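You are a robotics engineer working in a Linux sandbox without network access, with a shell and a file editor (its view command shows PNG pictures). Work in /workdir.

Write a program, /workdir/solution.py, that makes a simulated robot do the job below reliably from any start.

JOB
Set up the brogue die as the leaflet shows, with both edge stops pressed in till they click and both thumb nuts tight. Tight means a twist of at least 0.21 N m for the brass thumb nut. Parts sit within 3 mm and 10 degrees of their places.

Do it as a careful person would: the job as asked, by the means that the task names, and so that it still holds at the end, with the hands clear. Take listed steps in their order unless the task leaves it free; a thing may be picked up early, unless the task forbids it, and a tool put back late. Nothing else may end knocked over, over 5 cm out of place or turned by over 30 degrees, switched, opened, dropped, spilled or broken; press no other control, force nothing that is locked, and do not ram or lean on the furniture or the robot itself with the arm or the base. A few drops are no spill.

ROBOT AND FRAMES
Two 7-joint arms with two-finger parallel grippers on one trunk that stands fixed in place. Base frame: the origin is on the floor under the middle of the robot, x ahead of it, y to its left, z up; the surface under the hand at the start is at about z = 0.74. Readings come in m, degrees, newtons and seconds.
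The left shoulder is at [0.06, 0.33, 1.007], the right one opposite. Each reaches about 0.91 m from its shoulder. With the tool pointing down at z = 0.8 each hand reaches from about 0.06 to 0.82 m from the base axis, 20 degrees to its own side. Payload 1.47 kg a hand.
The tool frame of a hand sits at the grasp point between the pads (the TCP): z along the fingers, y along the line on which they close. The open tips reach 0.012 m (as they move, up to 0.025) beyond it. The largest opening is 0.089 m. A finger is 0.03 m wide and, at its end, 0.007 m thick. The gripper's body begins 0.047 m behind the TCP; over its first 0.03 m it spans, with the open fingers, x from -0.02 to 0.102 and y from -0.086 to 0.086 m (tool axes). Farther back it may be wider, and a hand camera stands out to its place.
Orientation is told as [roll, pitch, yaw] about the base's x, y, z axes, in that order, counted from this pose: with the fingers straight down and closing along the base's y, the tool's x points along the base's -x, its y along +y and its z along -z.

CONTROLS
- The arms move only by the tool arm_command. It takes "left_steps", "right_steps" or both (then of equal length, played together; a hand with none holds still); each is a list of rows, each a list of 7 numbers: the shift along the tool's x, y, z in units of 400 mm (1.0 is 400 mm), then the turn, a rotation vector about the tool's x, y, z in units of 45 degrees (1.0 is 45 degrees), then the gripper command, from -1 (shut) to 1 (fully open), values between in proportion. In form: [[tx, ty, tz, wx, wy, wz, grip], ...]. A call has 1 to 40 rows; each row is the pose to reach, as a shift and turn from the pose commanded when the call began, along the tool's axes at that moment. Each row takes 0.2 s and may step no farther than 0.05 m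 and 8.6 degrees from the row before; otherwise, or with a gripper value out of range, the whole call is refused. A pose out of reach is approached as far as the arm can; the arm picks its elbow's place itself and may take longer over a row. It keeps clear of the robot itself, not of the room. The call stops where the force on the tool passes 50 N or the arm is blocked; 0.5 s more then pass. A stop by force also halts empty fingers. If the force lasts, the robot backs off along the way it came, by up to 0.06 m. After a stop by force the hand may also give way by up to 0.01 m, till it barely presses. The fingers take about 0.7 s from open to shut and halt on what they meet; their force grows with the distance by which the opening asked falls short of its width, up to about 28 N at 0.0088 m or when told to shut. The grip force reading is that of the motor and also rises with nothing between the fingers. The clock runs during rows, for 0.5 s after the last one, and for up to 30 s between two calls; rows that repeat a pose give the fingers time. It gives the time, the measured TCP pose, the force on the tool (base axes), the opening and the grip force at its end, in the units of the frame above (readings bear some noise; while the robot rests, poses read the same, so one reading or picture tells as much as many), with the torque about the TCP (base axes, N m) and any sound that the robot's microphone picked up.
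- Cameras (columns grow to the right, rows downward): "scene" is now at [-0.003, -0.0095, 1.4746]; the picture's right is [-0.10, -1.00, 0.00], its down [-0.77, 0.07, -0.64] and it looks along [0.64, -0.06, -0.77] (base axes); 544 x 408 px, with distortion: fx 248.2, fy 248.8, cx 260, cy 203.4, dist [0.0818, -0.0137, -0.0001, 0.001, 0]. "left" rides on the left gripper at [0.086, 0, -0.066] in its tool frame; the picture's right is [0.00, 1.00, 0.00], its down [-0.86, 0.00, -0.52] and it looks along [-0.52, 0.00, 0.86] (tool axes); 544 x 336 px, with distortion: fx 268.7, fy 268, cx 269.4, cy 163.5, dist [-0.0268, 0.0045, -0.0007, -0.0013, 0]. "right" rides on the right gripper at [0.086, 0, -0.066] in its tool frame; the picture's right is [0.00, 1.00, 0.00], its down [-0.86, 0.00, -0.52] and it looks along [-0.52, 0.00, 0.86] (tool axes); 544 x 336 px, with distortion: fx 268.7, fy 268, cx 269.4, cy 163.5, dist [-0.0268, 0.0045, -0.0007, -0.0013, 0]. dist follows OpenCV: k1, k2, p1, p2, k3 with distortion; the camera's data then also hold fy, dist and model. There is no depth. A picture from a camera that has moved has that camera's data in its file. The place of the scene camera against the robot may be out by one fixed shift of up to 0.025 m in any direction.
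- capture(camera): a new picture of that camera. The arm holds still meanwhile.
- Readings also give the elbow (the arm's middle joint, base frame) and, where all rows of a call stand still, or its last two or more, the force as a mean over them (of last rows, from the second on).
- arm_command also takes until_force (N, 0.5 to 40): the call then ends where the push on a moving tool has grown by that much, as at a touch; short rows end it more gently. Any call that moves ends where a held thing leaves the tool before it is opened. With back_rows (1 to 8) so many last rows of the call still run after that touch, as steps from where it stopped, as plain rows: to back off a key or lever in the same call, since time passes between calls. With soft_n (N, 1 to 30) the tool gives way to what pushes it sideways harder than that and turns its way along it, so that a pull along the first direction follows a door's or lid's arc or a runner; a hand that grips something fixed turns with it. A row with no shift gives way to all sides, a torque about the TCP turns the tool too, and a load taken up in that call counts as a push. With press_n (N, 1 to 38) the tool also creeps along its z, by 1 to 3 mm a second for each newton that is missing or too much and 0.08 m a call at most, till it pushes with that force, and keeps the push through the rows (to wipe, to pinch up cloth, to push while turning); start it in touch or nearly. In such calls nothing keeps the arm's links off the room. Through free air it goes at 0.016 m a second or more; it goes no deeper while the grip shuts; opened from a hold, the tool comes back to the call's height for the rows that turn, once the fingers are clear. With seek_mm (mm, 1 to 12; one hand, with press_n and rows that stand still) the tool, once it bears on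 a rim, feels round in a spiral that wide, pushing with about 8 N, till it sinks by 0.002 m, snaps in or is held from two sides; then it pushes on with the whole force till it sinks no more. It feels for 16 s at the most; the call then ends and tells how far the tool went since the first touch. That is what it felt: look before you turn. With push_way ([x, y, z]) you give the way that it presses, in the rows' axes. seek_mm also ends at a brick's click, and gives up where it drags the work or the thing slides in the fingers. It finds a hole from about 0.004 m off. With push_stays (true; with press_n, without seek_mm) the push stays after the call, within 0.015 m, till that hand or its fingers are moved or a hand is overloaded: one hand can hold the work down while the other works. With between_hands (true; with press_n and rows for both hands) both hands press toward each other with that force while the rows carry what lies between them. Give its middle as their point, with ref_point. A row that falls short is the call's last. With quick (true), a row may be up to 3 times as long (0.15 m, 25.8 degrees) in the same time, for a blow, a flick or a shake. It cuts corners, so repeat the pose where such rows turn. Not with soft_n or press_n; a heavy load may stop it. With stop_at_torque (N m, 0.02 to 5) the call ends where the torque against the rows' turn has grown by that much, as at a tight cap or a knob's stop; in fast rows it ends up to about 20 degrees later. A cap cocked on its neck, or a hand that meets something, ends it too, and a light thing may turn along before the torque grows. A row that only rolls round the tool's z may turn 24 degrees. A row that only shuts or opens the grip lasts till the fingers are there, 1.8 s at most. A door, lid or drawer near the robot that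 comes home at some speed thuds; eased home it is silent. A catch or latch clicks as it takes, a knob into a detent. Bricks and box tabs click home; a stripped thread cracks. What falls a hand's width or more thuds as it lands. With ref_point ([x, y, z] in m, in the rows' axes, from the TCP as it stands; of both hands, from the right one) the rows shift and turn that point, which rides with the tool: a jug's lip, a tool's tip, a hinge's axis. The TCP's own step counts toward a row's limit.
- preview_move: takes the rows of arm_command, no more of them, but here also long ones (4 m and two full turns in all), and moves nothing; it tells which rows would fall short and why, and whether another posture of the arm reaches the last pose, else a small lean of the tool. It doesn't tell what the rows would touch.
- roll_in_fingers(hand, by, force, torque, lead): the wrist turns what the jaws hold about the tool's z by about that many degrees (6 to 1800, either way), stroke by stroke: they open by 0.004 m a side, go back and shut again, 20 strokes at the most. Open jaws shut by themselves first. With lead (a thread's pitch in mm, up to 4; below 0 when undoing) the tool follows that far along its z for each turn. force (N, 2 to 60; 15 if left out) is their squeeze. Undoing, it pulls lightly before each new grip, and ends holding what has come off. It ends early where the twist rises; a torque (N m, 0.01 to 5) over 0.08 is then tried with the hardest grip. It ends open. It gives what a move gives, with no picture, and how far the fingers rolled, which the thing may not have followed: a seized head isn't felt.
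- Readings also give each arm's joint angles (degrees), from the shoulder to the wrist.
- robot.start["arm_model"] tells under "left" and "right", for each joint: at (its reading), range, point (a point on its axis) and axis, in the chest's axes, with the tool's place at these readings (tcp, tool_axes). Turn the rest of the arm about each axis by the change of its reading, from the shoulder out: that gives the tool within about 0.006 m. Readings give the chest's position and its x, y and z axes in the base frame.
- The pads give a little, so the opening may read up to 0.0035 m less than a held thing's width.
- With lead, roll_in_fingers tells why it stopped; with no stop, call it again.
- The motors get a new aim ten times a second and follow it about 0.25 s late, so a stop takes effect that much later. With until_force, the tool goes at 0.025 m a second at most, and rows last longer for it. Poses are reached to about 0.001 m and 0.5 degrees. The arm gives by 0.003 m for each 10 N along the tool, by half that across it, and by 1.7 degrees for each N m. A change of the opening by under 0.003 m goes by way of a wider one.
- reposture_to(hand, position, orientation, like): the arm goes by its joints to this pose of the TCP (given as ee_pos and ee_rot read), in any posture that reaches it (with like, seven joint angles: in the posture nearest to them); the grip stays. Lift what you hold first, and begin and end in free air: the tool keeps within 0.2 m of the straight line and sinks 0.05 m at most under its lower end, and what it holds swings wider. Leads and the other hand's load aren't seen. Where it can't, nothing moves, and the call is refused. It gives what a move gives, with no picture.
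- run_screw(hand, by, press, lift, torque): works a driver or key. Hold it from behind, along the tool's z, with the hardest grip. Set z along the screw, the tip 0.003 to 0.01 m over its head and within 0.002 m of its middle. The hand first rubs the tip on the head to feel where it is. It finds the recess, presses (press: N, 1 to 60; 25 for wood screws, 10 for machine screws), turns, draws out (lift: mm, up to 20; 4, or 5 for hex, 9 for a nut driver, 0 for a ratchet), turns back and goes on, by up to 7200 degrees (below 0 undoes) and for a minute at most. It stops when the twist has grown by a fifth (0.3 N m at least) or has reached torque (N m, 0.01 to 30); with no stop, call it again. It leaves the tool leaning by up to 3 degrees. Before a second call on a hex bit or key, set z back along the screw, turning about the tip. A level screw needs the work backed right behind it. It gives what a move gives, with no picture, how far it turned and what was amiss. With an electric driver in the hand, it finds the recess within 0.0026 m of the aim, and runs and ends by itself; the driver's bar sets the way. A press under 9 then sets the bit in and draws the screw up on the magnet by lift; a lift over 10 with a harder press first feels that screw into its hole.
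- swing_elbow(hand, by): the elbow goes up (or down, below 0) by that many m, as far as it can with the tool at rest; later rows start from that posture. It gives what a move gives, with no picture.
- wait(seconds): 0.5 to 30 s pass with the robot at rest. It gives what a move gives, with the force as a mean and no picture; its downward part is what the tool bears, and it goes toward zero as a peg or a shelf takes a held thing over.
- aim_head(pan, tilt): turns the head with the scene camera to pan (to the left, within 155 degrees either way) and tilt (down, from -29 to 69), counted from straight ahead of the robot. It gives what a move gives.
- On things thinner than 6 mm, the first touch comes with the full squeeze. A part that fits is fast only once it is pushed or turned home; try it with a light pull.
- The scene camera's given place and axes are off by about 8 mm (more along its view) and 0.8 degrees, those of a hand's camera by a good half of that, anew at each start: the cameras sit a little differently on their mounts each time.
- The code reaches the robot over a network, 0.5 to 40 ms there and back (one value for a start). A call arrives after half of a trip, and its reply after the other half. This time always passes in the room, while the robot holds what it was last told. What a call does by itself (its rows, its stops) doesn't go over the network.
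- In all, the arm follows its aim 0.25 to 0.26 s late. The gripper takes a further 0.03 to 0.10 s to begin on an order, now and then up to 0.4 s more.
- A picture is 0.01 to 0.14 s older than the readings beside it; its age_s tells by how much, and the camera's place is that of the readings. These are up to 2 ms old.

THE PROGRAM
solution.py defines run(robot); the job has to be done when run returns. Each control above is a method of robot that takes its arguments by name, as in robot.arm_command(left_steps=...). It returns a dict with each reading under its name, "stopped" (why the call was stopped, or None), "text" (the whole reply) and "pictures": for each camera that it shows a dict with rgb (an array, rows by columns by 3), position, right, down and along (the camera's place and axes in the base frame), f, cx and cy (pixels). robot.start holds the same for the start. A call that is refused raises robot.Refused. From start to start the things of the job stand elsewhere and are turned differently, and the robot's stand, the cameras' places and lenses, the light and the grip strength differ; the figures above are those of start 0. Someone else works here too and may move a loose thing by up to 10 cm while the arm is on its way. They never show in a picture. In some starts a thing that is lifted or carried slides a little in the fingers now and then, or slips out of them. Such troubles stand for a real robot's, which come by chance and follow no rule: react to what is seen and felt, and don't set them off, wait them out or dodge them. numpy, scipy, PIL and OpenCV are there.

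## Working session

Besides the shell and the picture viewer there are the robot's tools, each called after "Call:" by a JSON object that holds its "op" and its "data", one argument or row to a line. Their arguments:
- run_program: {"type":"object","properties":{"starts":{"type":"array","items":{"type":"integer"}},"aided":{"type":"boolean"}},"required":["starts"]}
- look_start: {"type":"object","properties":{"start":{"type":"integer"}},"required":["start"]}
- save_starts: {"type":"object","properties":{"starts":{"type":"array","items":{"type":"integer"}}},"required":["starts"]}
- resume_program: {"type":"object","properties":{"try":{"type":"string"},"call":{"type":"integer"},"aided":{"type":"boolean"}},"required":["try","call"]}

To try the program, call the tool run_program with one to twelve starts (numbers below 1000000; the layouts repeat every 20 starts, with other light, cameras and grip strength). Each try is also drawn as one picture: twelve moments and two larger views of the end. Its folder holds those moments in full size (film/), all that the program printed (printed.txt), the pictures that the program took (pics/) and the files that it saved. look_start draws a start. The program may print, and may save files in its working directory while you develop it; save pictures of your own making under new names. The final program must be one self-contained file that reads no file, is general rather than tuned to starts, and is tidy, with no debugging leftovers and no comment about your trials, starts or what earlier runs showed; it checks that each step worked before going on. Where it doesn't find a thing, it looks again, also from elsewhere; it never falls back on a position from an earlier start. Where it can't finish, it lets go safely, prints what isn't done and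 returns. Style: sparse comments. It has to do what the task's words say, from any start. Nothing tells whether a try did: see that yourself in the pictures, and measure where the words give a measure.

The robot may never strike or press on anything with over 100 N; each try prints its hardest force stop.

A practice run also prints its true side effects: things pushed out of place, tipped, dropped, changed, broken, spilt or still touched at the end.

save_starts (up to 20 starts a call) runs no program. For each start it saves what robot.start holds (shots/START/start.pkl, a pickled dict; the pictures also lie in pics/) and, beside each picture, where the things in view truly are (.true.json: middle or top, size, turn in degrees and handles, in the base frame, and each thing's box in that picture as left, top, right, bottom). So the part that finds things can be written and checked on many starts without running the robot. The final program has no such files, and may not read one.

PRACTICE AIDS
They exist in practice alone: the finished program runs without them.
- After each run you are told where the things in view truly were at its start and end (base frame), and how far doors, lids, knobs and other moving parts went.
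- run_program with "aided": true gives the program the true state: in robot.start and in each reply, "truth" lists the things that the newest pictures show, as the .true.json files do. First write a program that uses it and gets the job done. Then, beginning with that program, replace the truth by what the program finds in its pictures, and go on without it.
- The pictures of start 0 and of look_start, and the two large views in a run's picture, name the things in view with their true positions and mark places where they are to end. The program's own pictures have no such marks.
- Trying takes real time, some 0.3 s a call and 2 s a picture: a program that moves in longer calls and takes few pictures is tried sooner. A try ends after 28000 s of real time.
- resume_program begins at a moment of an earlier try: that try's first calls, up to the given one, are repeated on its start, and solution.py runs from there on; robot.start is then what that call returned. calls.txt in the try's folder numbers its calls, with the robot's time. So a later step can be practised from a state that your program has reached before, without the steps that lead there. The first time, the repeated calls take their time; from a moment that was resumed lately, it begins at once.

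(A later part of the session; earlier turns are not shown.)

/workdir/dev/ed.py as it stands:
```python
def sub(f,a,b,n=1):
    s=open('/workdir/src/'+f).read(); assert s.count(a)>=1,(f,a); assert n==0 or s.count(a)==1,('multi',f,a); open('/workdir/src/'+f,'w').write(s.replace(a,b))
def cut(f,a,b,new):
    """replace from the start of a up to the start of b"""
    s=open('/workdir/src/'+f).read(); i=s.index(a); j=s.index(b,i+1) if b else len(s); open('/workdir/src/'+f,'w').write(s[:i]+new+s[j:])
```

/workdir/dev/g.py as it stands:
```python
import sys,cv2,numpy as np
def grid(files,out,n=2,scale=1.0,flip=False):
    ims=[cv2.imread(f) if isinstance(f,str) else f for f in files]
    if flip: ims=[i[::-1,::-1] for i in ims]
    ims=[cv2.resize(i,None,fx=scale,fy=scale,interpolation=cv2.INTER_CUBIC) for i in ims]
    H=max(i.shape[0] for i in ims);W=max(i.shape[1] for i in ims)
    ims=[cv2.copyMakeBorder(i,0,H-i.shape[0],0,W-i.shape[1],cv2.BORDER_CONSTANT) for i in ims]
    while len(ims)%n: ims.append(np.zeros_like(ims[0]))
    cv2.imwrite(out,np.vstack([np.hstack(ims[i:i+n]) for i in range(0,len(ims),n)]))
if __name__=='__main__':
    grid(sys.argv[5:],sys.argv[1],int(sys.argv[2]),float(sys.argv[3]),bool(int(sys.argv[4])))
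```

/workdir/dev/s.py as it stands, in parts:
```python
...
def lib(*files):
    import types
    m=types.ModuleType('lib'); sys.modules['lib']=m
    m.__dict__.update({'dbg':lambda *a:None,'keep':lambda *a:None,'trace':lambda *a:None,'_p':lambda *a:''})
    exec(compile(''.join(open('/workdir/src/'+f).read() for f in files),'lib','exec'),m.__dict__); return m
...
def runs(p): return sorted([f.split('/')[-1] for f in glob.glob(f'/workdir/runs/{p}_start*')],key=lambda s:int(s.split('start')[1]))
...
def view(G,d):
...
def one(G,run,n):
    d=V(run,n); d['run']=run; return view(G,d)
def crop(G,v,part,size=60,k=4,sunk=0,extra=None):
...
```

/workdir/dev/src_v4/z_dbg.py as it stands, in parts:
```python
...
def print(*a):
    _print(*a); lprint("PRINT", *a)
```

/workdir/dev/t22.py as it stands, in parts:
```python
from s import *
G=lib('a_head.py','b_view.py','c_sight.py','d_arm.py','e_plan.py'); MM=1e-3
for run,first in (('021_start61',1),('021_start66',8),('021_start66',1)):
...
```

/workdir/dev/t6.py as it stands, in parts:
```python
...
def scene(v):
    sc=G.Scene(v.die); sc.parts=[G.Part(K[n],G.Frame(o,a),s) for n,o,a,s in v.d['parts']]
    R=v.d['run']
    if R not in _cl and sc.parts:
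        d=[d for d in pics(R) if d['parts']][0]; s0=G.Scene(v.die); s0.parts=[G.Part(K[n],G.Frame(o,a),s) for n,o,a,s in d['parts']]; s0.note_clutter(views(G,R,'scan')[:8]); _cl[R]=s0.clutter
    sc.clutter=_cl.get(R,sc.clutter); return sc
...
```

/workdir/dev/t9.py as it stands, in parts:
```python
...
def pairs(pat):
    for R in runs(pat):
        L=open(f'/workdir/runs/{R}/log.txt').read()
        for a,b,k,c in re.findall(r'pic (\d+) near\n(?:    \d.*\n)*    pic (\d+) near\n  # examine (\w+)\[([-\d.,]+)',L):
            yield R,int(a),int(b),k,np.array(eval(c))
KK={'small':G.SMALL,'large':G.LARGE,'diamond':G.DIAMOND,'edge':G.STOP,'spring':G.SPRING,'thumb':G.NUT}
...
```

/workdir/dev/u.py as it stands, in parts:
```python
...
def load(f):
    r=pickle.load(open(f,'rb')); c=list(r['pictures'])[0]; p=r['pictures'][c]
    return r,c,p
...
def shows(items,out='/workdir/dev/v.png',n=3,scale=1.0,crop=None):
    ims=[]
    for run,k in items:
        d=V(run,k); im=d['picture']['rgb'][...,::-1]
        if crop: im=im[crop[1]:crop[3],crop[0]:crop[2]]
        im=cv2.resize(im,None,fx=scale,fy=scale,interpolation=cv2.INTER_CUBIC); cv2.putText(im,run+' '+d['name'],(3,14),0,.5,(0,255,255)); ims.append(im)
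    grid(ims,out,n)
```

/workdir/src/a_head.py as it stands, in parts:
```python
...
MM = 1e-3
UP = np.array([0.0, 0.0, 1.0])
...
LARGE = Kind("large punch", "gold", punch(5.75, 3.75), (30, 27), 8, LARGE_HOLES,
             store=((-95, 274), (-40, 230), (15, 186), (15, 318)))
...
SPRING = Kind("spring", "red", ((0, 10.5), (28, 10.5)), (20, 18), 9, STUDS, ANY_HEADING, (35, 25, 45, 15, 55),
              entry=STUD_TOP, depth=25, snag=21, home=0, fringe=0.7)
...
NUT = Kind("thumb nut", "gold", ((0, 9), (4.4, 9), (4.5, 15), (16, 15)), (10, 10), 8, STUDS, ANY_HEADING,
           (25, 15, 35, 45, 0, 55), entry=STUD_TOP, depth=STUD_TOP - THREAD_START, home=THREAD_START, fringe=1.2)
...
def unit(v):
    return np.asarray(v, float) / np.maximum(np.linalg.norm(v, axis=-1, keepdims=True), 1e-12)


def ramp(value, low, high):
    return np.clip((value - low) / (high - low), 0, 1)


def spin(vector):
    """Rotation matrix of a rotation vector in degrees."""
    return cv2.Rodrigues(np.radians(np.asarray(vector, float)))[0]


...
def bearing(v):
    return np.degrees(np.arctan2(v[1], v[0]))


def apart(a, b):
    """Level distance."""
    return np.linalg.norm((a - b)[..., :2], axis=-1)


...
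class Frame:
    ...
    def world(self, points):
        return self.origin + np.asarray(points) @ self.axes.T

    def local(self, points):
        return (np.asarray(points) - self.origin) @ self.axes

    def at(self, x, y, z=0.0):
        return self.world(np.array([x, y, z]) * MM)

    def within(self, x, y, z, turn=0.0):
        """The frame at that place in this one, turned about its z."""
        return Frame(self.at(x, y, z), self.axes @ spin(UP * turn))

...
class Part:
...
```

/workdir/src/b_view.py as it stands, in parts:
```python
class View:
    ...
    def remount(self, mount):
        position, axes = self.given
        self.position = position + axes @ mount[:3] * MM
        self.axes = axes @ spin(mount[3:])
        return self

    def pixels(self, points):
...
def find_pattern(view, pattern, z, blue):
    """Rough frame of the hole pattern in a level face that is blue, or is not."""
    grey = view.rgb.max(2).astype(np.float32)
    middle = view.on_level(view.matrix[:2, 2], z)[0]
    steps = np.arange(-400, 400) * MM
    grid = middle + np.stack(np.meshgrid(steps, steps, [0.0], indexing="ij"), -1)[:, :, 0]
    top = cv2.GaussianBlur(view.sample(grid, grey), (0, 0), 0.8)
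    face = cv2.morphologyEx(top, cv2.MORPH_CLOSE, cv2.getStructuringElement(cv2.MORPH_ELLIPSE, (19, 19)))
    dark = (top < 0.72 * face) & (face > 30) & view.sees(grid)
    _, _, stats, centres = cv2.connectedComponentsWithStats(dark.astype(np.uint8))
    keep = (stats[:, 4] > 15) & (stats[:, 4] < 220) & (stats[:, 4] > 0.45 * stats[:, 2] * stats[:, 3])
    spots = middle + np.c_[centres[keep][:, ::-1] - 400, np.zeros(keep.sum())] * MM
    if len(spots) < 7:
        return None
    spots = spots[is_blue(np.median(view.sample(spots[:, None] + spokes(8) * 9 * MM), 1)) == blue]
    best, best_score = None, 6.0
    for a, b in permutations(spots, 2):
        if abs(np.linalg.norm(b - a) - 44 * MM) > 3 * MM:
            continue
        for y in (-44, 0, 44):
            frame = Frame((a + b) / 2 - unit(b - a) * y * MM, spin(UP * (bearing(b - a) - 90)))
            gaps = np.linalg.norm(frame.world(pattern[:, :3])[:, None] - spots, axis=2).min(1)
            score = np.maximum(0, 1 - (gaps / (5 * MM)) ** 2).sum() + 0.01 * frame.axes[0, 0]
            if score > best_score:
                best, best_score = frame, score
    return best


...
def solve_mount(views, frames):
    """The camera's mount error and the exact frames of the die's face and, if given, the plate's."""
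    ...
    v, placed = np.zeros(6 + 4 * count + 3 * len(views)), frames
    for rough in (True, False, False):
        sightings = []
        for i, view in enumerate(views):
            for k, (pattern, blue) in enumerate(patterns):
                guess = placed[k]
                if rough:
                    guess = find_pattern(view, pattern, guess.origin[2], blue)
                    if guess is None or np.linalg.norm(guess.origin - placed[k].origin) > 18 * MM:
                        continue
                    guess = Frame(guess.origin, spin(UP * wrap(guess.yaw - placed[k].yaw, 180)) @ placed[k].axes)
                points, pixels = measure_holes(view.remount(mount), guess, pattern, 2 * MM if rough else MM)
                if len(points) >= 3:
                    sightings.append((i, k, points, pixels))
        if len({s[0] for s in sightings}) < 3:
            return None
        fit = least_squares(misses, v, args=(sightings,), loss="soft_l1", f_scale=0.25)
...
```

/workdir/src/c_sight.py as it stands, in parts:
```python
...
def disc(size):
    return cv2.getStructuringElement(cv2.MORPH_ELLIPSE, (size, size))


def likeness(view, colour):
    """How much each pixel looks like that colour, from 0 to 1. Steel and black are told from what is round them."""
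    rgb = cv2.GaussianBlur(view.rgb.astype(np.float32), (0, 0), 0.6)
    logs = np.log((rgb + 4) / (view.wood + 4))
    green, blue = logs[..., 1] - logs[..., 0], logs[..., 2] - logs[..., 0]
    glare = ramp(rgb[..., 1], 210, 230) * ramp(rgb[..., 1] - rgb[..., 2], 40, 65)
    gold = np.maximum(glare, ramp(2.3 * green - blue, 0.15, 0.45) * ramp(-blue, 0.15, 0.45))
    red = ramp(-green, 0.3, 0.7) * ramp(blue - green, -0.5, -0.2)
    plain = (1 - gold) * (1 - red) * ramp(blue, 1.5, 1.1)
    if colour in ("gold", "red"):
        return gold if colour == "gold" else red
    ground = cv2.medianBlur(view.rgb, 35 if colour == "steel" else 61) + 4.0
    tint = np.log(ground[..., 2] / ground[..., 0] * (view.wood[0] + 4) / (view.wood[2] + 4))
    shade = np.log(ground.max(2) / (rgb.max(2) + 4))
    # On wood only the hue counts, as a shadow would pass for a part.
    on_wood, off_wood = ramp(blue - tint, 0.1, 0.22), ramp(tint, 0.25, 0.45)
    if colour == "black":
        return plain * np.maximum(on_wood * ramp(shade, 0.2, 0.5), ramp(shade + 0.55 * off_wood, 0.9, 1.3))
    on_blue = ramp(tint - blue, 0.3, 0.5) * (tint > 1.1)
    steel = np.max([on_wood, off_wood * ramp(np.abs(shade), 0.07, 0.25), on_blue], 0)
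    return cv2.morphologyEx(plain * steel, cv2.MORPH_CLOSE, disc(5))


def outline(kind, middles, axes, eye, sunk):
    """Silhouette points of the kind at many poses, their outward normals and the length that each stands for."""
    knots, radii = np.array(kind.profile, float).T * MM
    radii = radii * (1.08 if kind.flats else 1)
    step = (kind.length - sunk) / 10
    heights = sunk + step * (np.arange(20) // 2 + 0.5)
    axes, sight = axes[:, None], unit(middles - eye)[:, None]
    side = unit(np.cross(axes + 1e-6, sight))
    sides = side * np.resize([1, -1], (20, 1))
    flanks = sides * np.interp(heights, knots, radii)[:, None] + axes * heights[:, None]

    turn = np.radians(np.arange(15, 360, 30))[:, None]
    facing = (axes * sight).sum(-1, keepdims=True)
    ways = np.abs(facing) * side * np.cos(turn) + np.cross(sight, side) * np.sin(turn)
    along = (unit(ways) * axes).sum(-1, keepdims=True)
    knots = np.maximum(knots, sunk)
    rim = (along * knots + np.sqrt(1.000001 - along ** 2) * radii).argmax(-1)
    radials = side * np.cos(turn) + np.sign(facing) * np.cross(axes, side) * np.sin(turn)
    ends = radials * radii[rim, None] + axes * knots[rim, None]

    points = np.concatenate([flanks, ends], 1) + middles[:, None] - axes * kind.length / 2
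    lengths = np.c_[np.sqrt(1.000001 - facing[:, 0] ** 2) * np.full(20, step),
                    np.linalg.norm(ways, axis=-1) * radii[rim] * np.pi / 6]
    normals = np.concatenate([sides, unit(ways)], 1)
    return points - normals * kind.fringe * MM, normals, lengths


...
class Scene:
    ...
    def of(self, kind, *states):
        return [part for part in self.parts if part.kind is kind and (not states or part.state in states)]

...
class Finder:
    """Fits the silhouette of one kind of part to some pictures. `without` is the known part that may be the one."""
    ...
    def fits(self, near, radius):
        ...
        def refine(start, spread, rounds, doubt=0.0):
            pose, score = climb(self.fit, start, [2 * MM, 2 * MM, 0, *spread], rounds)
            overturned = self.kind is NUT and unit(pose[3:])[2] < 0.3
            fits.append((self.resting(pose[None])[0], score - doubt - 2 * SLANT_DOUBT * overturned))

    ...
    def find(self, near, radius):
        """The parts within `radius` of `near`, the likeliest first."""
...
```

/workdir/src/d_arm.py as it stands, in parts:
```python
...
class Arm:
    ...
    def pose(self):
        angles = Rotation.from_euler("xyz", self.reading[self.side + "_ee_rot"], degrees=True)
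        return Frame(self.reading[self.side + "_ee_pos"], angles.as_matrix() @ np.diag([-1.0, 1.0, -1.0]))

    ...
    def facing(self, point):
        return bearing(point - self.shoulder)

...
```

```bash
cd /workdir/dev; cat > e12.py <<'EOF'
from ed import *
sub('b_view.py','''"""Rough frame of the hole pattern in a level face that is blue, or is not."""''','''"""Rough frame of the hole pattern in a level face near height z that is blue, or is not."""''')
sub('b_view.py','''        if abs(np.linalg.norm(b - a) - 44 * MM) > 3 * MM:
            continue
        for y in (-44, 0, 44):
            frame = Frame((a + b) / 2 - unit(b - a) * y * MM, spin(UP * (bearing(b - a) - 90)))
            gaps = np.linalg.norm(frame.world(pattern[:, :3])[:, None] - spots, axis=2).min(1)
            score = np.maximum(0, 1 - (gaps / (5 * MM)) ** 2).sum() + 0.01 * frame.axes[0, 0]
            if score > best_score:
                best, best_score = frame, score
''','''        scale = np.linalg.norm(b - a) / (44 * MM)
        for y in (-44, 0, 44) if 0.8 < scale < 1.25 else ():
            frame = Frame((a + b) / 2 - (b - a) * y / 44, spin(UP * (bearing(b - a) - 90)))
            gaps = np.linalg.norm(frame.world(pattern[:, :3] * scale)[:, None] - spots, axis=2).min(1)
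            score = np.maximum(0, 1 - (gaps / (5 * MM)) ** 2).sum() + 0.01 * frame.axes[0, 0]
            if score > best_score:
                best, best_score = Frame(view.position + (frame.origin - view.position) / scale, frame.axes), score
''')
sub('b_view.py','''np.linalg.norm(guess.origin - placed[k].origin) > 18 * MM''','''apart(guess.origin, placed[k].origin) > 32 * MM''')
EOF
python e12.py; cat > t23.py <<'EOF'
from s import *
import time
G=lib('a_head.py','b_view.py','c_sight.py','d_arm.py','e_plan.py'); MM=1e-3
out=[]
G.dbg=lambda *a: out.append(a)
def cal(run,first,extra=np.zeros(6)):
    vs=[one(G,run,k) for k in range(first,first+7)]
    for v in vs:
        v.remount(extra); v.given=(v.position,v.axes); v.remount(np.zeros(6))
    die=G.find_pattern(vs[0],G.DIE_PATTERN,.776,False)
    if die is None: return 'nodie'
    plate=G.find_pattern(vs[0],G.PLATE_PATTERN,die.origin[2]-.004,True)
    s=G.solve_mount(vs,[die,plate] if plate else [die])
    if not s: return 'unsolved'
    return 'rough %s m %s die %s %.2f n%d med%.2f'%(np.round((die.origin-s[1][0].origin)*1e3),np.round(s[0][:3]+extra[:3],1),np.round(s[1][0].origin*1e3,1),s[1][0].yaw,out[-1][5],out[-1][4])
if __name__=='__main__':
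  for run in runs('021'):
    for first in (1,8):
        t=time.time(); print(run,first,cal(run,first),'%.1fs'%(time.time()-t))
  for dz in (-24,-16,16,24):
    for dx in (-10,10): print(dz,dx,cal('021_start60',8,np.array([dx,dx,-dz,dx/10,-dx/10,0.])))
EOF
python t23.py
```

```text
021_start60 1 rough [-2.  8.  6.] m [ 8.7 -2.8  5.4] die [634.9 -30.  776. ] -0.02 n142 med0.05 6.9s
021_start60 8 rough [ 3. -1.  5.] m [-2.1  2.4  3.6] die [634.9 -30.3 775.5] -0.14 n140 med0.04 6.5s
021_start61 1 rough [-1. -2. 15.] m [-1.3 -0.8 15.1] die [635.1 -29.7 776.2] 0.02 n145 med0.04 7.0s
021_start61 8 rough [-1. -2. 14.] m [-1.4 -0.9 15. ] die [635.1 -29.6 776.4] 0.07 n144 med0.05 7.1s
021_start62 1 rough [ 2.  4. -4.] m [ 4.6  3.9 -3.3] die [634.9 -29.6 776. ] 0.18 n141 med0.06 6.9s
021_start62 8 rough [ 0. -5.  4.] m [-3.3 -0.9  4. ] die [635.1 -29.6 776.3] 0.12 n140 med0.04 6.8s
021_start63 1 rough [ 4.  1. -1.] m [-0.1  3.1  0.1] die [685.1 -79.8 775.7] -0.02 n142 med0.05 6.9s
021_start63 8 rough [-2.  6. -0.] m [ 6.8 -5.7 -1.5] die [685.  -79.9 776.1] -0.05 n140 med0.06 7.0s
021_start64 1 rough [ 3. -1. -7.] m [-2.   4.2 -6.3] die [685.  -79.9 775.8] -0.04 n140 med0.05 6.8s
021_start64 8 rough [ 0.  8. -3.] m [ 5.9 -1.5 -2.5] die [684.8 -80.  776.1] -0.06 n141 med0.04 7.1s
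021_start65 1 rough [-5.  8.  2.] m [6.4 0.1 2.5] die [635.1 -29.7 776.3] 0.11 n143 med0.05 6.8s
021_start65 8 rough [ 1. -1. -1.] m [-0.4 -0.3 -0.9] die [635.2 -29.9 776.1] -0.05 n141 med0.05 6.5s
021_start66 1 rough [ 3.  1. 12.] m [-1.   0.6 10. ] die [684.9 -30.2 775.8] -0.13 n144 med0.04 7.2s
021_start66 8 rough [-1. -7. 19.] m [-5.9 -1.4 19.2] die [684.8 -30.1 775.7] -0.10 n142 med0.04 7.6s
021_start67 1 rough [ 2. -1.  5.] m [-0.7  3.6  5.4] die [635.1 -30.7 776.1] -0.16 n145 med0.06 7.5s
021_start67 8 rough [ 1.  2. -5.] m [ 0.9 -3.  -6.5] die [634.9 -30.7 776. ] -0.22 n143 med0.04 6.9s
021_start68 1 rough [-2. -5.  4.] m [-2.8  0.6  5.3] die [684.8 -79.4 776. ] 0.10 n143 med0.07 7.3s
021_start68 8 rough [-4.  6.  3.] m [ 4.7 -2.6  3.6] die [684.9 -79.5 776. ] 0.08 n141 med0.05 7.3s
021_start69 1 rough [-5. -2.  4.] m [-2.1 -3.3  5. ] die [634.7  20.2 775.9] 0.02 n143 med0.04 6.9s
021_start69 8 rough [ 3. -2.  1.] m [-2.8  1.6  1.1] die [634.8  20.2 775.9] -0.05 n142 med0.04 7.0s
-24 -10 rough [  8.   3. -21.] m [-1.8  2.8  4.1] die [634.9 -30.3 775.4] -0.13 n140 med0.04
-24 10 rough [ -1.  -5. -17.] m [-2.5  2.1  4. ] die [634.9 -30.3 775.4] -0.14 n140 med0.04
-16 -10 rough [  8.   3. -14.] m [-1.9  2.6  4.1] die [634.9 -30.3 775.4] -0.13 n140 med0.04
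-16 10 rough [-1. -5. -9.] m [-2.3  2.2  4. ] die [634.9 -30.3 775.4] -0.13 n140 med0.04
16 -10 rough [ 8.  4. 17.] m [-2.5  2.1  3.9] die [634.9 -30.3 775.5] -0.12 n140 med0.04
16 10 rough [-1. -5. 22.] m [-1.8  2.8  3.9] die [634.9 -30.3 775.5] -0.13 n140 med0.04
24 -10 rough [ 7.  4. 25.] m [-2.6  2.   3.9] die [634.9 -30.3 775.5] -0.13 n140 med0.04
24 10 rough [-2. -5. 31.] m [-1.6  3.   3.9] die [634.9 -30.3 775.5] -0.14 n140 med0.04
```

```bash
cd /workdir; ls shots | tr '\n' ' '; echo; grep -n "slipped" runs/021_start63/log.txt; n=$(grep -n "slipped" runs/021_start63/log.txt | head -1 | cut -d: -f1); sed -n "$((n-12)),$((n+3))p" runs/021_start63/log.txt | cut -c1-220; sed -n "$((n+4)),\$p" runs/021_start63/log.txt | grep -v "^    [0-9]" | cut -c1-230
```

```text
0 1 10 11 12 13 14 15 16 17 18 19 2 3 4 5 6 7 8 9 
248:PRINT large punch: it slipped out of the fingers; looking again
    172 l 7 t384 p 667.4,-35.8,849.5 h0 l35 e -0.4,0.1,-0.4 a0.2 F 0.2,0.6,-0.5 T0.01 w11.9/12.0 q-26,-15,19,52  
    173 l 20 t388 p 546.1,4.1,864.4 h-90 l30 e -1.0,-0.1,-1.5 a0.4 F 0.3,0.8,-0.3 T0.01 w88.8/89.0 q56,-3,31,-64  
    pic 028 check
  # sees small[-13.0,44.0,10.0 tilt0 dir0 s0.56 loose] 0.47
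  # PART large[-95.0,274.0,2.5 tilt0 dir0 s0.68 stored] (0, -66)
  # plan seat left cost 57 h30 l35 -> h-0 l35 [  0. -66.   0.] open 21.5 24 True
    176 l 24 t394 p 583.5,192.0,840.9 h30 l35 e -2.7,0.1,1.5 a0.3 F -0.1,0.4,0.0 T0.03 w21.5/21.5 q-45,-43,19,92  
    177 l 3 t395 p 587.0,191.5,838.3 h30 l35 e 0.8,-0.4,-1.1 a0.3 F -0.2,-0.3,-0.3 T-0.01 w21.5/21.5 q-44,-42,19,92  
    178 l 9 t397 p 587.8,192.2,802.5 h30 l35 e 1.6,0.3,-1.9 a0.3 F -0.3,0.1,-0.1 T0.05 w21.5/21.5 q-44,-43,13,95 until=8 
    179 l 2 t398 p 587.8,192.2,802.5 h30 l35 e 1.6,0.3,-1.9 a0.3 F -0.3,0.3,-0.2 T-0.01 w12.0/0.0 q-44,-43,13,95  
    180 l 2 t399 p 587.6,192.1,808.2 h30 l35 e 1.4,0.2,-2.2 a0.2 F 0.5,0.2,-0.4 T0.02 w12.0/0.0 q-44,-43,14,94 until=12 
    181 l 21 t402 p 652.5,-49.1,892.5 h9 l35 e -29.5,96.8,43.0 a9.3 F -2.0,-1.5,-1.9 T0.07 w0.3/0.0 q-22,-22,33,66  ['stopped in row 13 (left): the held thing left the tool =']
PRINT large punch: it slipped out of the fingers; looking again
    182 l 2 t404 p 654.4,-45.1,894.1 h10 l35 e 1.9,4.0,1.6 a0.7 F 0.4,0.1,-0.4 T0.00 w22.0/21.5 q-23,-23,33,66  
    183 l 7 t406 p 654.1,-44.9,926.3 h10 l35 e 1.6,4.2,1.8 a0.7 F 1.0,0.8,-1.0 T0.01 w22.0/21.5 q-22,-22,37,64  
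    184 l 16 t409 p 396.7,411.6,1068.3 h1 l1 e -3.3,1.5,1.2 a0.8 F 0.6,-0.1,-0.2 T-0.01 w22.0/21.5 q-36,-20,84,7  
    pic 029 near
    pic 030 near
  # examine large[0.0,-66.0,10.0 tilt0 dir0 s0.00 seated] large[0.0,-22.0,10.0 tilt0 dir0 s0.00 seated] large[-0.0,22.0,10.0 tilt0 dir0 s0.00 seated]
    pic 031 scan
  # search large[0.0,-66.0,10.0 tilt0 dir0 s0.00 seated] large[0.0,-22.0,10.0 tilt0 dir0 s0.00 seated] large[-0.0,22.0,10.0 tilt0 dir0 s0.00 seated]
    pic 032 scan
  # search large[-85.8,233.8,-8.3 tilt90 dir-78 s0.63 loose] large[-82.7,216.0,10.5 tilt0 dir0 s0.49 loose] large[-78.2,191.7,10.5 tilt0 dir0 s0.24 loose]
    pic 033 near
    pic 034 near
  # examine large[-82.0,217.5,10.8 tilt169 dir-86 s0.38 loose] large[-82.4,199.5,-8.3 tilt90 dir87 s0.18 loose] large[-95.0,274.0,2.5 tilt0 dir0 s-0.12 stored]
    pic 035 scan
  # search large[-79.7,215.0,10.5 tilt0 dir0 s0.39 loose] large[-68.6,229.8,-8.3 tilt90 dir-130 s0.38 loose] large[0.0,-66.0,10.0 tilt0 dir0 s0.00 seated]
    pic 036 scan
  # search large[-72.1,243.7,-8.3 tilt90 dir-104 s0.55 loose] large[-78.5,224.6,10.5 tilt0 dir0 s0.42 loose] large[0.0,-66.0,10.0 tilt0 dir0 s0.00 seated]
    pic 037 scan
  # search large[-76.8,217.1,10.5 tilt0 dir0 s0.19 loose] large[0.0,-66.0,10.0 tilt0 dir0 s0.00 seated] large[0.0,-22.0,10.0 tilt0 dir0 s0.00 seated]
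    pic 038 scan
  # search large[-80.2,211.8,10.5 tilt0 dir0 s0.29 loose] large[-62.4,212.5,-8.2 tilt90 dir177 s0.20 loose] large[0.0,-66.0,10.0 tilt0 dir0 s0.00 seated]
    pic 039 scan
  # search large[0.0,-66.0,10.0 tilt0 dir0 s0.00 seated] large[0.0,-22.0,10.0 tilt0 dir0 s0.00 seated] large[-0.0,22.0,10.0 tilt0 dir0 s0.00 seated]
    pic 040 scan
  # search large[0.0,-66.0,10.0 tilt0 dir0 s0.00 seated] large[0.0,-22.0,10.0 tilt0 dir0 s0.00 seated] large[-0.0,22.0,10.0 tilt0 dir0 s0.00 seated]
  # PART large[-82.0,217.5,10.8 tilt169 dir-86 s0.38 loose] (0, -66)
  # plan shift left cost 35 h45 l0 -> h-0 l0 [-210.  160.  -36.] open 26.0 531 True
    pic 041 near
    pic 042 near
  # examine large[-205.7,162.7,-11.2 tilt172 dir-101 s0.20 loose]
    pic 043 scan
  # search large[-207.0,163.0,-11.5 tilt0 dir0 s0.17 loose] large[0.0,-66.0,10.0 tilt0 dir0 s0.00 seated] large[0.0,-22.0,10.0 tilt0 dir0 s0.00 seated]
    pic 044 scan
  # search large[-206.0,165.5,-11.5 tilt0 dir0 s0.18 loose] large[0.0,-66.0,10.0 tilt0 dir0 s0.00 seated] large[0.0,-22.0,10.0 tilt0 dir0 s0.00 seated]
    pic 045 scan
  # search large[-210.0,157.5,-11.5 tilt0 dir0 s0.46 loose] large[-194.1,152.1,-11.5 tilt0 dir0 s0.24 loose] large[0.0,-66.0,10.0 tilt0 dir0 s0.00 seated]
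    pic 046 near
    pic 047 near
  # examine large[-205.7,162.5,-11.2 tilt171 dir-103 s0.20 loose]
    pic 048 scan
  # search large[-202.3,163.2,-11.5 tilt0 dir0 s0.24 loose] large[0.0,-66.0,10.0 tilt0 dir0 s0.00 seated] large[0.0,-22.0,10.0 tilt0 dir0 s0.00 seated]
    pic 049 scan
  # search large[-207.5,177.7,-30.3 tilt90 dir-91 s0.46 loose] large[-209.5,159.0,-11.5 tilt0 dir0 s0.41 loose] large[0.0,-66.0,10.0 tilt0 dir0 s0.00 seated]
    pic 050 scan
  # search large[0.0,-66.0,10.0 tilt0 dir0 s0.00 seated] large[0.0,-22.0,10.0 tilt0 dir0 s0.00 seated] large[-0.0,22.0,10.0 tilt0 dir0 s0.00 seated]
    pic 051 scan
  # search large[0.0,-66.0,10.0 tilt0 dir0 s0.00 seated] large[0.0,-22.0,10.0 tilt0 dir0 s0.00 seated] large[-0.0,22.0,10.0 tilt0 dir0 s0.00 seated]
    pic 052 scan
  # search large[0.0,-66.0,10.0 tilt0 dir0 s0.00 seated] large[0.0,-22.0,10.0 tilt0 dir0 s0.00 seated] large[-0.0,22.0,10.0 tilt0 dir0 s0.00 seated]
    pic 053 near
    pic 054 near
  # examine stripper[-119.9,-0.1,-8.0 tilt0 dir137 s1.00 loose]
  # plan lay right cost 25 h90 l15 -> h90 l15 [-250.   80.  -36.] open 70.0 72 True
    pic 055 hover
  # sees plate holes [0.3 0.2 0.1 0.2 0.1 0.2 0.2 0.2 0.1 0.1 0.2 0.1]
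    pic 056 near
    pic 057 near
  # examine stripper[-249.9,79.2,-32.3 tilt1 dir178 s1.00 loose]
    pic 058 near
    pic 059 near
  # examine large[-205.5,163.5,-11.5 tilt0 dir0 s0.12 loose]
    pic 060 scan
  # search large[0.0,-66.0,10.0 tilt0 dir0 s0.00 seated] large[0.0,-22.0,10.0 tilt0 dir0 s0.00 seated] large[-0.0,22.0,10.0 tilt0 dir0 s0.00 seated]
    pic 061 scan
  # search large[-212.0,155.8,-11.5 tilt0 dir0 s0.19 loose] large[0.0,-66.0,10.0 tilt0 dir0 s0.00 seated] large[0.0,-22.0,10.0 tilt0 dir0 s0.00 seated]
    pic 062 scan
  # search large[-222.4,163.4,-22.2 tilt90 dir-22 s0.53 loose] large[-197.8,153.8,-11.5 tilt0 dir0 s0.24 loose] large[0.0,-66.0,10.0 tilt0 dir0 s0.00 seated]
    pic 063 near
    pic 064 near
  # examine large[-205.8,162.6,-11.5 tilt0 dir0 s0.12 loose]
    pic 065 scan
  # search large[-222.9,154.9,-22.2 tilt90 dir15 s0.34 loose] large[-205.3,162.1,-11.5 tilt0 dir0 s0.28 loose] large[0.0,-66.0,10.0 tilt0 dir0 s0.00 seated]
    pic 066 scan
  # search large[-207.3,178.0,-30.3 tilt90 dir-92 s0.43 loose] large[-210.1,161.4,-30.3 tilt90 dir88 s0.40 loose] large[0.0,-66.0,10.0 tilt0 dir0 s0.00 seated]
    pic 067 scan
  # search large[0.0,-66.0,10.0 tilt0 dir0 s0.00 seated] large[0.0,-22.0,10.0 tilt0 dir0 s0.00 seated] large[-0.0,22.0,10.0 tilt0 dir0 s0.00 seated]
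    pic 068 scan
  # search large[0.0,-66.0,10.0 tilt0 dir0 s0.00 seated] large[0.0,-22.0,10.0 tilt0 dir0 s0.00 seated] large[-0.0,22.0,10.0 tilt0 dir0 s0.00 seated]
    pic 069 scan
  # search large[0.0,-66.0,10.0 tilt0 dir0 s0.00 seated] large[0.0,-22.0,10.0 tilt0 dir0 s0.00 seated] large[-0.0,22.0,10.0 tilt0 dir0 s0.00 seated]
PRINT Stopped: a large punch was not found. Not done: large punch, diamond punch, edge stop, spring, stripper plate, thumb nut, tightening the thumb nuts.
```

```bash
cd /workdir/dev; python -c "
from u import *
shows([('021_start63',k) for k in (33,34,41,42,45,58)])"
```

```text
(no output)
```

View /workdir/dev/v.png

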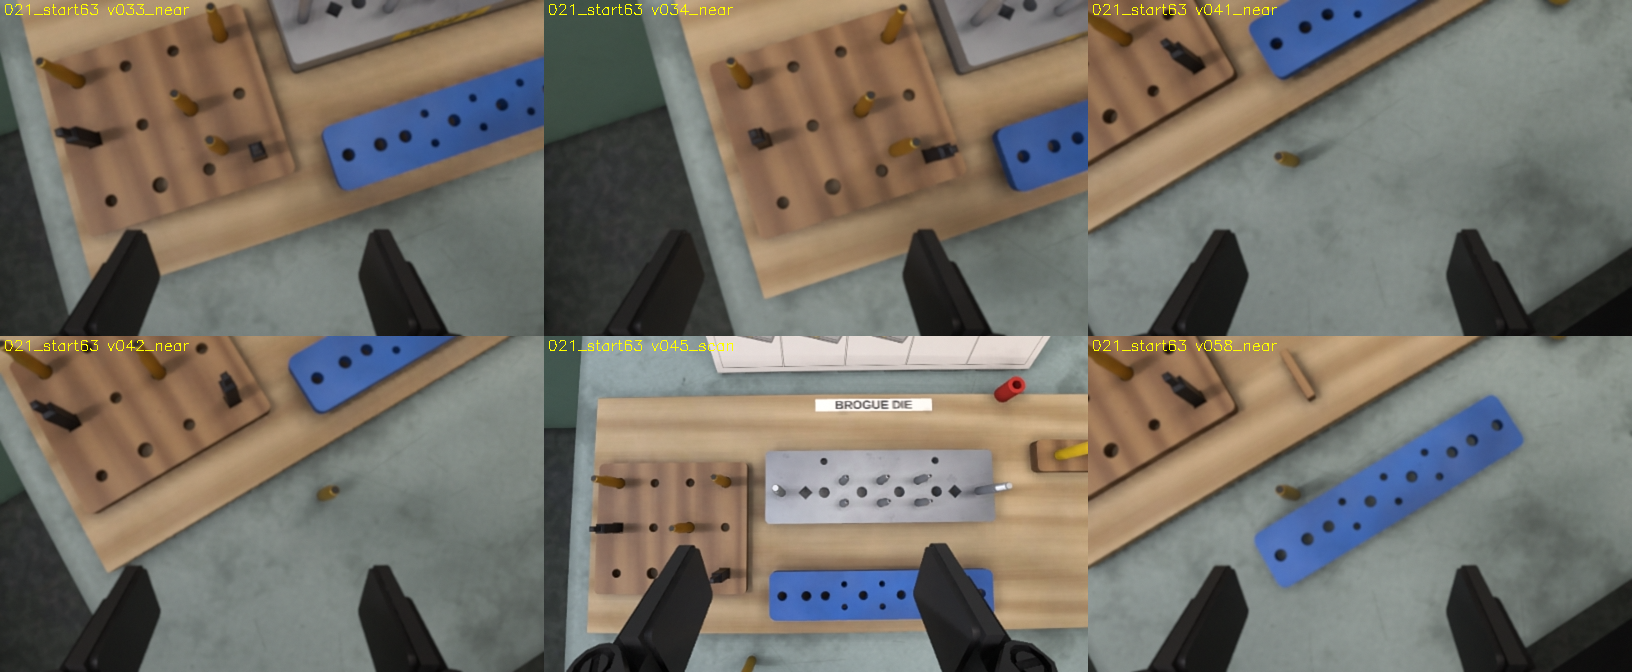

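```bash
cd /workdir/dev; cat > t24.py <<'EOF'
from s import *
G=lib('a_head.py','b_view.py','c_sight.py','d_arm.py','e_plan.py'); MM=1e-3
run='021_start63'; ims=[]
for k,pos in ((33,(-82,217.5,-14)),(34,(-82,217.5,-14)),(41,(-208,158,-36)),(42,(-208,158,-36)),(32,(-82,217.5,-14)),(49,(-208,158,-36))):
    v=one(G,run,k); p=G.Part(G.LARGE,v.die.within(*pos))
    ims+=crop(G,v,p,size=64,k=4)
    x,y=v.pixels(p.middle).astype(int); print(k,v.d['side'],v.wood,v.rgb[y,x],v.rgb[min(y+15,335),x])
grid(ims,'v.png',6)
EOF
python t24.py
```

```text
33 left [159.01747 131.95743 101.4693 ] [110  76  28] [130 100  76]
34 left [159.01747 131.95743 101.4693 ] [114  75  23] [127  97  72]
41 left [159.01747 131.95743 101.4693 ] [88 70 27] [115 123 119]
42 left [159.01747 131.95743 101.4693 ] [99 79 33] [105 111 108]
32 right [178.50726  153.49893  123.298325] [163 122  85] [70 64 61]
49 right [178.50726  153.49893  123.298325] [103  81  28] [146 158 161]
```

View /workdir/dev/v.png

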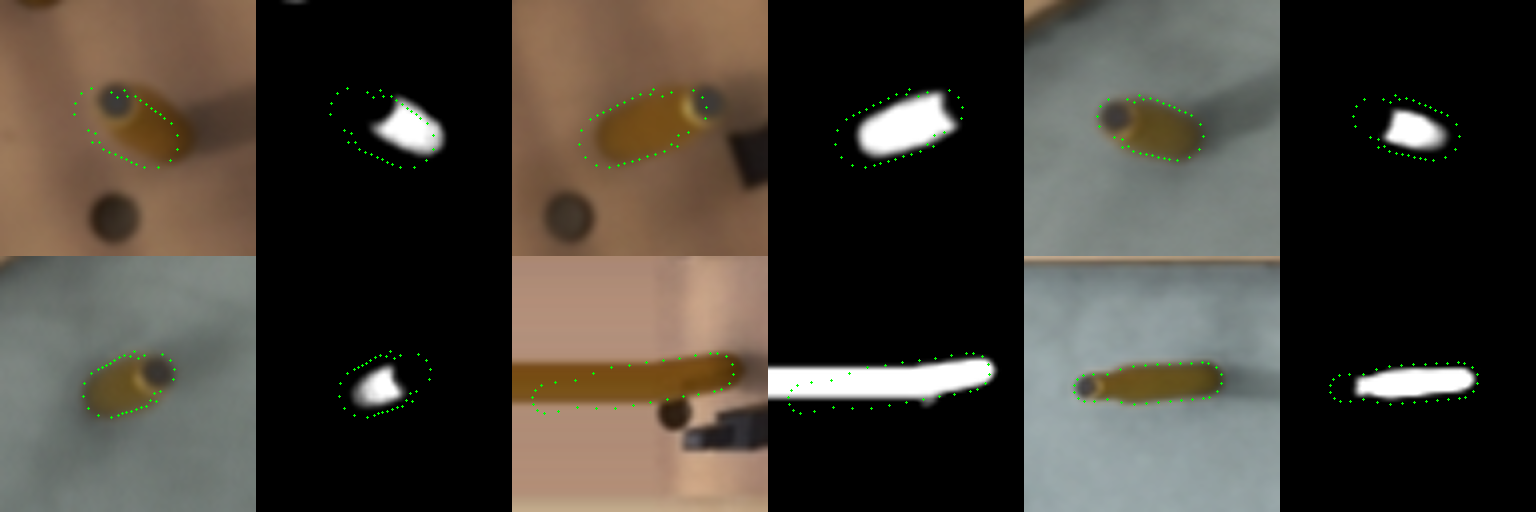

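```bash
cd /workdir/dev; for f in t6.py t9.py t10.py t13.py; do echo "== $f"; cat $f; done; ls ../runs | sed 's/_start/:/' | awk -F: '{a[$1]=a[$1]" "$2} END{for(k in a) print k":"a[k]}' | sort
```

```text
== t6.py
from s import *
G=lib('a_head.py','b_view.py','c_sight.py')
K={k.name:k for k in G.LEAFLET_ORDER}
_cl={}
def scene(v):
    sc=G.Scene(v.die); sc.parts=[G.Part(K[n],G.Frame(o,a),s) for n,o,a,s in v.d['parts']]
    R=v.d['run']
    if R not in _cl and sc.parts:
        d=[d for d in pics(R) if d['parts']][0]; s0=G.Scene(v.die); s0.parts=[G.Part(K[n],G.Frame(o,a),s) for n,o,a,s in d['parts']]; s0.note_clutter(views(G,R,'scan')[:8]); _cl[R]=s0.clutter
    sc.clutter=_cl.get(R,sc.clutter); return sc
def P(sc,p): return '[%s t%.0f d%.0f s%.2f]'%((sc.die.local(p.middle)*1e3).round(1).tolist(),p.tilt,G.bearing(p.frame.axes[:,2]),p.score)
if __name__=='__main__':
  for ns in ((24,25),(27,28),(30,31),(33,34)):
    vs=[one(G,'014_start10',n) for n in ns]; sc=scene(vs[0]); last=sc.of(G.SMALL,'loose')[0]
    F=G.Finder(sc,G.SMALL,vs,last)
    print(ns,*[P(sc,p) for p in F.find(last.middle,0.13)[:3]],'rack %.2f'%F.score(G.Part(G.SMALL,sc.die.within(-95,318,-22))),'empty %.2f'%F.score(G.Part(G.SMALL,sc.die.within(-95,230,-22))))
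== t9.py
from t6 import *
import time
# all examine pairs with truth, per kind
def pairs(pat):
    for R in runs(pat):
        L=open(f'/workdir/runs/{R}/log.txt').read()
        for a,b,k,c in re.findall(r'pic (\d+) near\n(?:    \d.*\n)*    pic (\d+) near\n  # examine (\w+)\[([-\d.,]+)',L):
            yield R,int(a),int(b),k,np.array(eval(c))
KK={'small':G.SMALL,'large':G.LARGE,'diamond':G.DIAMOND,'edge':G.STOP,'spring':G.SPRING,'thumb':G.NUT}
def test(pat,kinds):
    for R,a,b,k,c in pairs(pat):
        if k not in kinds: continue
        vs=[one(G,R,a),one(G,R,b)]; sc=scene(vs[0]); kind=KK[k]; c=sc.die.world(c*1e-3)
        last=min(sc.of(kind,'loose'),key=lambda p:np.linalg.norm(p.middle-c),default=None)
        T=[t for t in (vs[1].d['truth'] or [])+(vs[0].d['truth'] or []) if k in t['name']]
        if not T: continue
        t=min(T,key=lambda t:np.linalg.norm(np.array(t['centre'])-c)); t0=time.time()
        ps=G.Finder(sc,kind,vs,last).find(c,0.05)
        p=ps[0]
        print(R[4:],a,k,'true tilt',t.get('tilt'),'e',((p.middle-t['centre'])*1e3).round(1).tolist(),P(sc,p),'%.1fs'%(time.time()-t0))
if __name__=='__main__': test(sys.argv[1],sys.argv[2:])
== t10.py
from t9 import *
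for R in runs(sys.argv[1]):
    L=open(f'/workdir/runs/{R}/log.txt').read(); out=[]
    for n,k,c,s in re.findall(r'pic (\d+) check\n  # sees (\w+)\[([-\d.,]+).*\] ([-\d.]+)',L):
        if k not in sys.argv[2:]: continue
        v=one(G,R,int(n)); sc=scene(v); kind=KK[k]; c=sc.die.world(np.array(eval(c))*1e-3)
        p=min(sc.of(kind),key=lambda p:np.linalg.norm(p.middle-c)); F=G.Finder(sc,kind,[v],p)
        empty=[F.score(G.Part(kind,sc.home(kind,s))) for s in sc.free_seats(kind) if G.apart(sc.die.at(*s),c)>.005 and v.sees(sc.die.at(*s,30),10)]
        out.append('%s %.2f(%s)'%(k[:3],F.score(p),'%.2f'%max(empty) if empty else ''))
    print(R,*out)
== t13.py
from t9 import *
for pat in sys.argv[1:]:
  seen={}
  for R,a,b,k,c in pairs(pat):
    if k not in('small','diamond'): continue
    seen[R,k]=seen.get((R,k),0)+1
    if seen[R,k]>3: continue
    vs=[one(G,R,a),one(G,R,b)]; sc=scene(vs[0]); kind=KK[k]; c=sc.die.world(c*1e-3)
    last=min(sc.of(kind,'loose'),key=lambda p:np.linalg.norm(p.middle-c),default=None)
    T=[t for t in (vs[1].d['truth'] or [])+(vs[0].d['truth'] or []) if k in t['name']]
    ps=G.Finder(sc,kind,vs,last).find(c,0.13)
    tr=[p for p in ps if T and min(np.linalg.norm(p.middle-t['centre']) for t in T)<.004]
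    fa=[p for p in ps if not T or min(np.linalg.norm(p.middle-t['centre']) for t in T)>.02]
    print(R[9:],a,k[:3],'T',*[P(sc,p) for p in tr[:1]],'F',*[P(sc,p) for p in fa[:1]],flush=True)
002: 1
003: 0
004: 0
005: 0
006: 0
007: 0
008: 0
009: 0
010: 10 18 4 8
011: 1 11 12 13 14 15 2 3 5 6 7 9
012: 16 17 19 20 23
014: 10
015: 10
016: 21 24 28 29 36 38
017: 49
018: 41 43
019: 42 45 47 50 56 59
020: 22 25 26
021: 60 61 62 63 64 65 66 67 68 69
```

```bash
cd /workdir/dev; cat > t25.py <<'EOF'
from t9 import *
# regression of examine pairs; usage: t25.py tag kinds
def collect(kinds,pats):
    res={}
    for pat in pats:
      for R,a,b,k,c in pairs(pat):
        if k not in kinds: continue
        try: vs=[one(G,R,a),one(G,R,b)]; sc=scene(vs[0])
        except Exception: continue
        kind=KK[k]; c=sc.die.world(c*1e-3)
        T=[t for t in (vs[1].d['truth'] or [])+(vs[0].d['truth'] or []) if k in t['name']]
        if R=='021_start63' and k=='large' and a>30: T=[dict(centre=sc.die.at(-79,214,10.5) if a<40 else np.array([.477,.078,.7645]),tilt=0)]; c=T[0]['centre']
        if not T: continue
        last=min(sc.of(kind,'loose'),key=lambda p:np.linalg.norm(p.middle-c),default=None)
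        t=min(T,key=lambda t:np.linalg.norm(np.array(t['centre'])-c))
        if np.linalg.norm(np.array(t['centre'])-c)>.02: continue
        ps=G.Finder(sc,kind,vs,last).find(c,0.05)
        if not ps: continue
        p=ps[0]; res[R,a,k]=((p.middle-t['centre'])*1e3,p.tilt,p.score,t.get('tilt'),sc.die.local(p.middle)*1e3)
    return res
if __name__=='__main__':
    res=collect(sys.argv[2:],['011','012','015','016','017','018','019','020','021'])
    pickle.dump(res,open('reg_%s_%s.pkl'%(sys.argv[1],sys.argv[2]),'wb'))
    for k in sys.argv[2:]:
        r=[v for q,v in res.items() if q[2]==k]; e=np.array([np.linalg.norm(v[0][:2]) for v in r]); s=np.array([v[2] for v in r])
        print(k,len(r),'err',np.percentile(e,[50,90,100]).round(1),'score',np.percentile(s,[0,10,50]).round(2))
EOF
(python t25.py old thumb > r1.txt 2>&1 &); timeout 550 python t25.py old large edge spring; sleep 5; cat r1.txt
```

```text
large 35 err [0.9 5.2 6.3] score [0.12 0.25 0.7 ]
edge 4 err [0.7 0.8 0.8] score [0.77 0.78 0.87]
spring 59 err [0.4 0.8 1.2] score [0.5  0.93 0.97]
thumb 27 err [0.4 0.8 1. ] score [0.72 0.77 0.84]
```

```bash
cd /workdir/dev; cat > e13.py <<'EOF'
from ed import *
sub('c_sight.py','''    if colour in ("gold", "red"):
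        return gold if colour == "gold" else red
''','''    if colour == "red":
        return red
''')
sub('c_sight.py','''    shade = np.log(ground''','''    if colour == "gold":
        # Against a cold ground the blurred rim is too pale to count by itself.
        return np.maximum(gold, cv2.dilate(gold, disc(5)) * ramp((tint - blue) / np.maximum(tint + 0.7, 0.6), 0.2, 0.5))
    shade = np.log(ground''')
sub('c_sight.py','''    points = np.concatenate([flanks, ends], 1) + middles[:, None] - axes * kind.length / 2
    lengths = np.c_[np.sqrt(1.000001 - facing[:, 0] ** 2) * np.full(20, step),
                    np.linalg.norm(ways, axis=-1) * radii[rim] * np.pi / 6]
''','''    points = np.concatenate([flanks, ends], 1) + middles[:, None] - axes * kind.length / 2
    dark_mouth = (kind is LARGE) * (rim == len(knots) - 1) * ramp(-facing[:, 0], 0.2, 0.6)
    lengths = np.c_[np.sqrt(1.000001 - facing[:, 0] ** 2) * np.full(20, step),
                    np.linalg.norm(ways, axis=-1) * radii[rim] * np.pi / 6 * (1 - dark_mouth)]
''')
sub('c_sight.py','''            overturned = self.kind is NUT and unit(pose[3:])[2] < 0.3
''','''            overturned = self.kind is not SPRING and unit(pose[3:])[2] < (0.3 if self.kind is NUT else -0.9)
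''')
EOF
python e13.py; sed -i 's/astype(np.float32)$/astype(np.float32)/' ../src/c_sight.py; (python t25.py new thumb > r1.txt 2>&1 &); timeout 550 python t25.py new large edge; sleep 5; cat r1.txt; python - <<'EOF'
import pickle,numpy as np
o=pickle.load(open('reg_old_large.pkl','rb')); n=pickle.load(open('reg_new_large.pkl','rb'))
for k in n:
    if k in o: print(k[0][:3],k[0][9:],k[1],k[2][:2],'T',n[k][3],n[k][4].round(0),'| e%.1f t%.0f s%.2f -> e%.1f t%.0f s%.2f'%(np.linalg.norm(o[k][0]),*o[k][1:3],np.linalg.norm(n[k][0]),*n[k][1:3]))
EOF
```

```text
large 35 err [0.5 1.1 3.1] score [0.26 0.57 0.96]
edge 4 err [0.4 0.6 0.6] score [0.86 0.86 0.87]
016 21 32 la T 0 [ 15. 318.   2.] | e0.5 t0 s0.75 -> e0.5 t0 s1.01
018 41 50 ed T 0 [-209.  -81.   -9.] | e0.7 t0 s0.77 -> e0.4 t0 s0.91
019 42 33 la T 90 [-63. 260.  -8.] | e1.7 t90 s0.90 -> e1.7 t90 s0.87
019 42 35 la T 90 [-63. 260.  -8.] | e1.7 t90 s0.89 -> e1.7 t90 s0.86
019 42 37 la T 90 [-210.  159.  -30.] | e0.9 t90 s0.71 -> e0.6 t90 s1.00
019 42 39 la T 0 [-95. 274.   2.] | e1.2 t0 s0.59 -> e1.2 t0 s0.84
019 47 37 la T 90 [-11.  92.   6.] | e0.8 t90 s0.68 -> e0.3 t90 s0.97
019 47 39 la T 0 [-95. 274.   2.] | e1.1 t0 s0.70 -> e1.1 t0 s1.02
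019 50 51 la T 90 [119. 149. -16.] | e0.5 t90 s0.94 -> e0.5 t90 s0.91
019 50 53 la T 90 [119. 149. -16.] | e0.5 t90 s0.93 -> e0.4 t90 s0.93
019 50 55 la T 0 [-95. 274.   2.] | e0.9 t0 s0.68 -> e0.9 t0 s0.96
019 56 31 la T 90 [-19.  -8.   6.] | e1.6 t90 s0.75 -> e0.9 t90 s0.99
019 56 33 la T 90 [-199.   82.  -30.] | e1.2 t90 s0.84 -> e1.0 t90 s1.00
019 56 35 la T 0 [-95. 274.   2.] | e0.9 t0 s0.71 -> e0.9 t0 s1.02
019 56 40 la T 0 [-48. 132.   2.] | e3.5 t10 s0.32 -> e1.0 t0 s0.72
019 56 51 la T 90 [ 15. 341.  -8.] | e1.4 t90 s0.86 -> e1.1 t90 s0.97
019 59 33 la T 90 [-7. 20.  6.] | e5.2 t90 s0.70 -> e0.7 t90 s0.97
019 59 35 la T 72 [-186.  -80.  -23.] | e0.5 t70 s0.78 -> e0.6 t72 s0.87
019 59 37 la T 0 [-95. 274.   2.] | e0.3 t0 s0.76 -> e0.3 t0 s1.01
020 22 47 la T 90 [ -4. 147. -16.] | e0.3 t90 s0.88 -> e0.4 t90 s0.84
020 22 49 la T 90 [ 69. 149. -16.] | e0.3 t90 s0.84 -> e0.4 t90 s0.98
020 22 51 la T 90 [-251.   -1.  -22.] | e1.1 t90 s0.55 -> e0.9 t90 s0.95
020 22 53 la T 90 [-257.    6.  -22.] | e1.1 t90 s0.58 -> e0.5 t90 s0.96
020 22 55 la T 90 [-267.  -26.  -22.] | e1.4 t90 s0.60 -> e0.2 t90 s1.00
020 22 57 la T 90 [-269.  -27.  -22.] | e1.5 t90 s0.58 -> e0.5 t90 s0.98
020 22 59 la T 90 [-266.  -28.  -22.] | e1.3 t90 s0.58 -> e1.0 t90 s0.98
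020 22 67 la T 90 [-266.  -27.  -22.] | e1.2 t90 s0.58 -> e0.6 t90 s0.98
020 22 71 la T 0 [-95. 274.   2.] | e0.7 t0 s0.69 -> e0.7 t0 s0.99
020 22 104 ed T 90 [-241.  -12.  -21.] | e1.1 t90 s0.83 -> e1.1 t90 s0.88
020 25 35 la T 90 [-60.  70. -16.] | e0.4 t90 s0.92 -> e0.4 t90 s0.95
020 25 37 la T 90 [-60.  70. -16.] | e0.4 t90 s0.92 -> e0.7 t90 s0.94
020 25 39 la T 0 [-95. 274.   2.] | e0.6 t0 s0.72 -> e0.6 t0 s1.00
020 25 53 ed T 90 [109. -33. -16.] | e1.0 t90 s0.92 -> e0.7 t90 s0.86
020 25 57 ed T 90 [-210.  -81.  -30.] | e0.4 t90 s0.98 -> e0.5 t90 s0.86
021 63 33 la T 0 [-82. 214.  10.] | e4.6 t169 s0.38 -> e3.1 t0 s0.81
021 63 41 la T 0 [-208.  159.  -12.] | e5.5 t172 s0.20 -> e0.7 t0 s0.47
021 63 46 la T 0 [-208.  158.  -12.] | e5.3 t171 s0.20 -> e0.8 t0 s0.47
021 63 58 la T 0 [-208.  160.  -11.] | e6.3 t0 s0.12 -> e2.1 t8 s0.26
021 63 63 la T 0 [-208.  160.  -11.] | e5.4 t0 s0.12 -> e2.3 t8 s0.31
```

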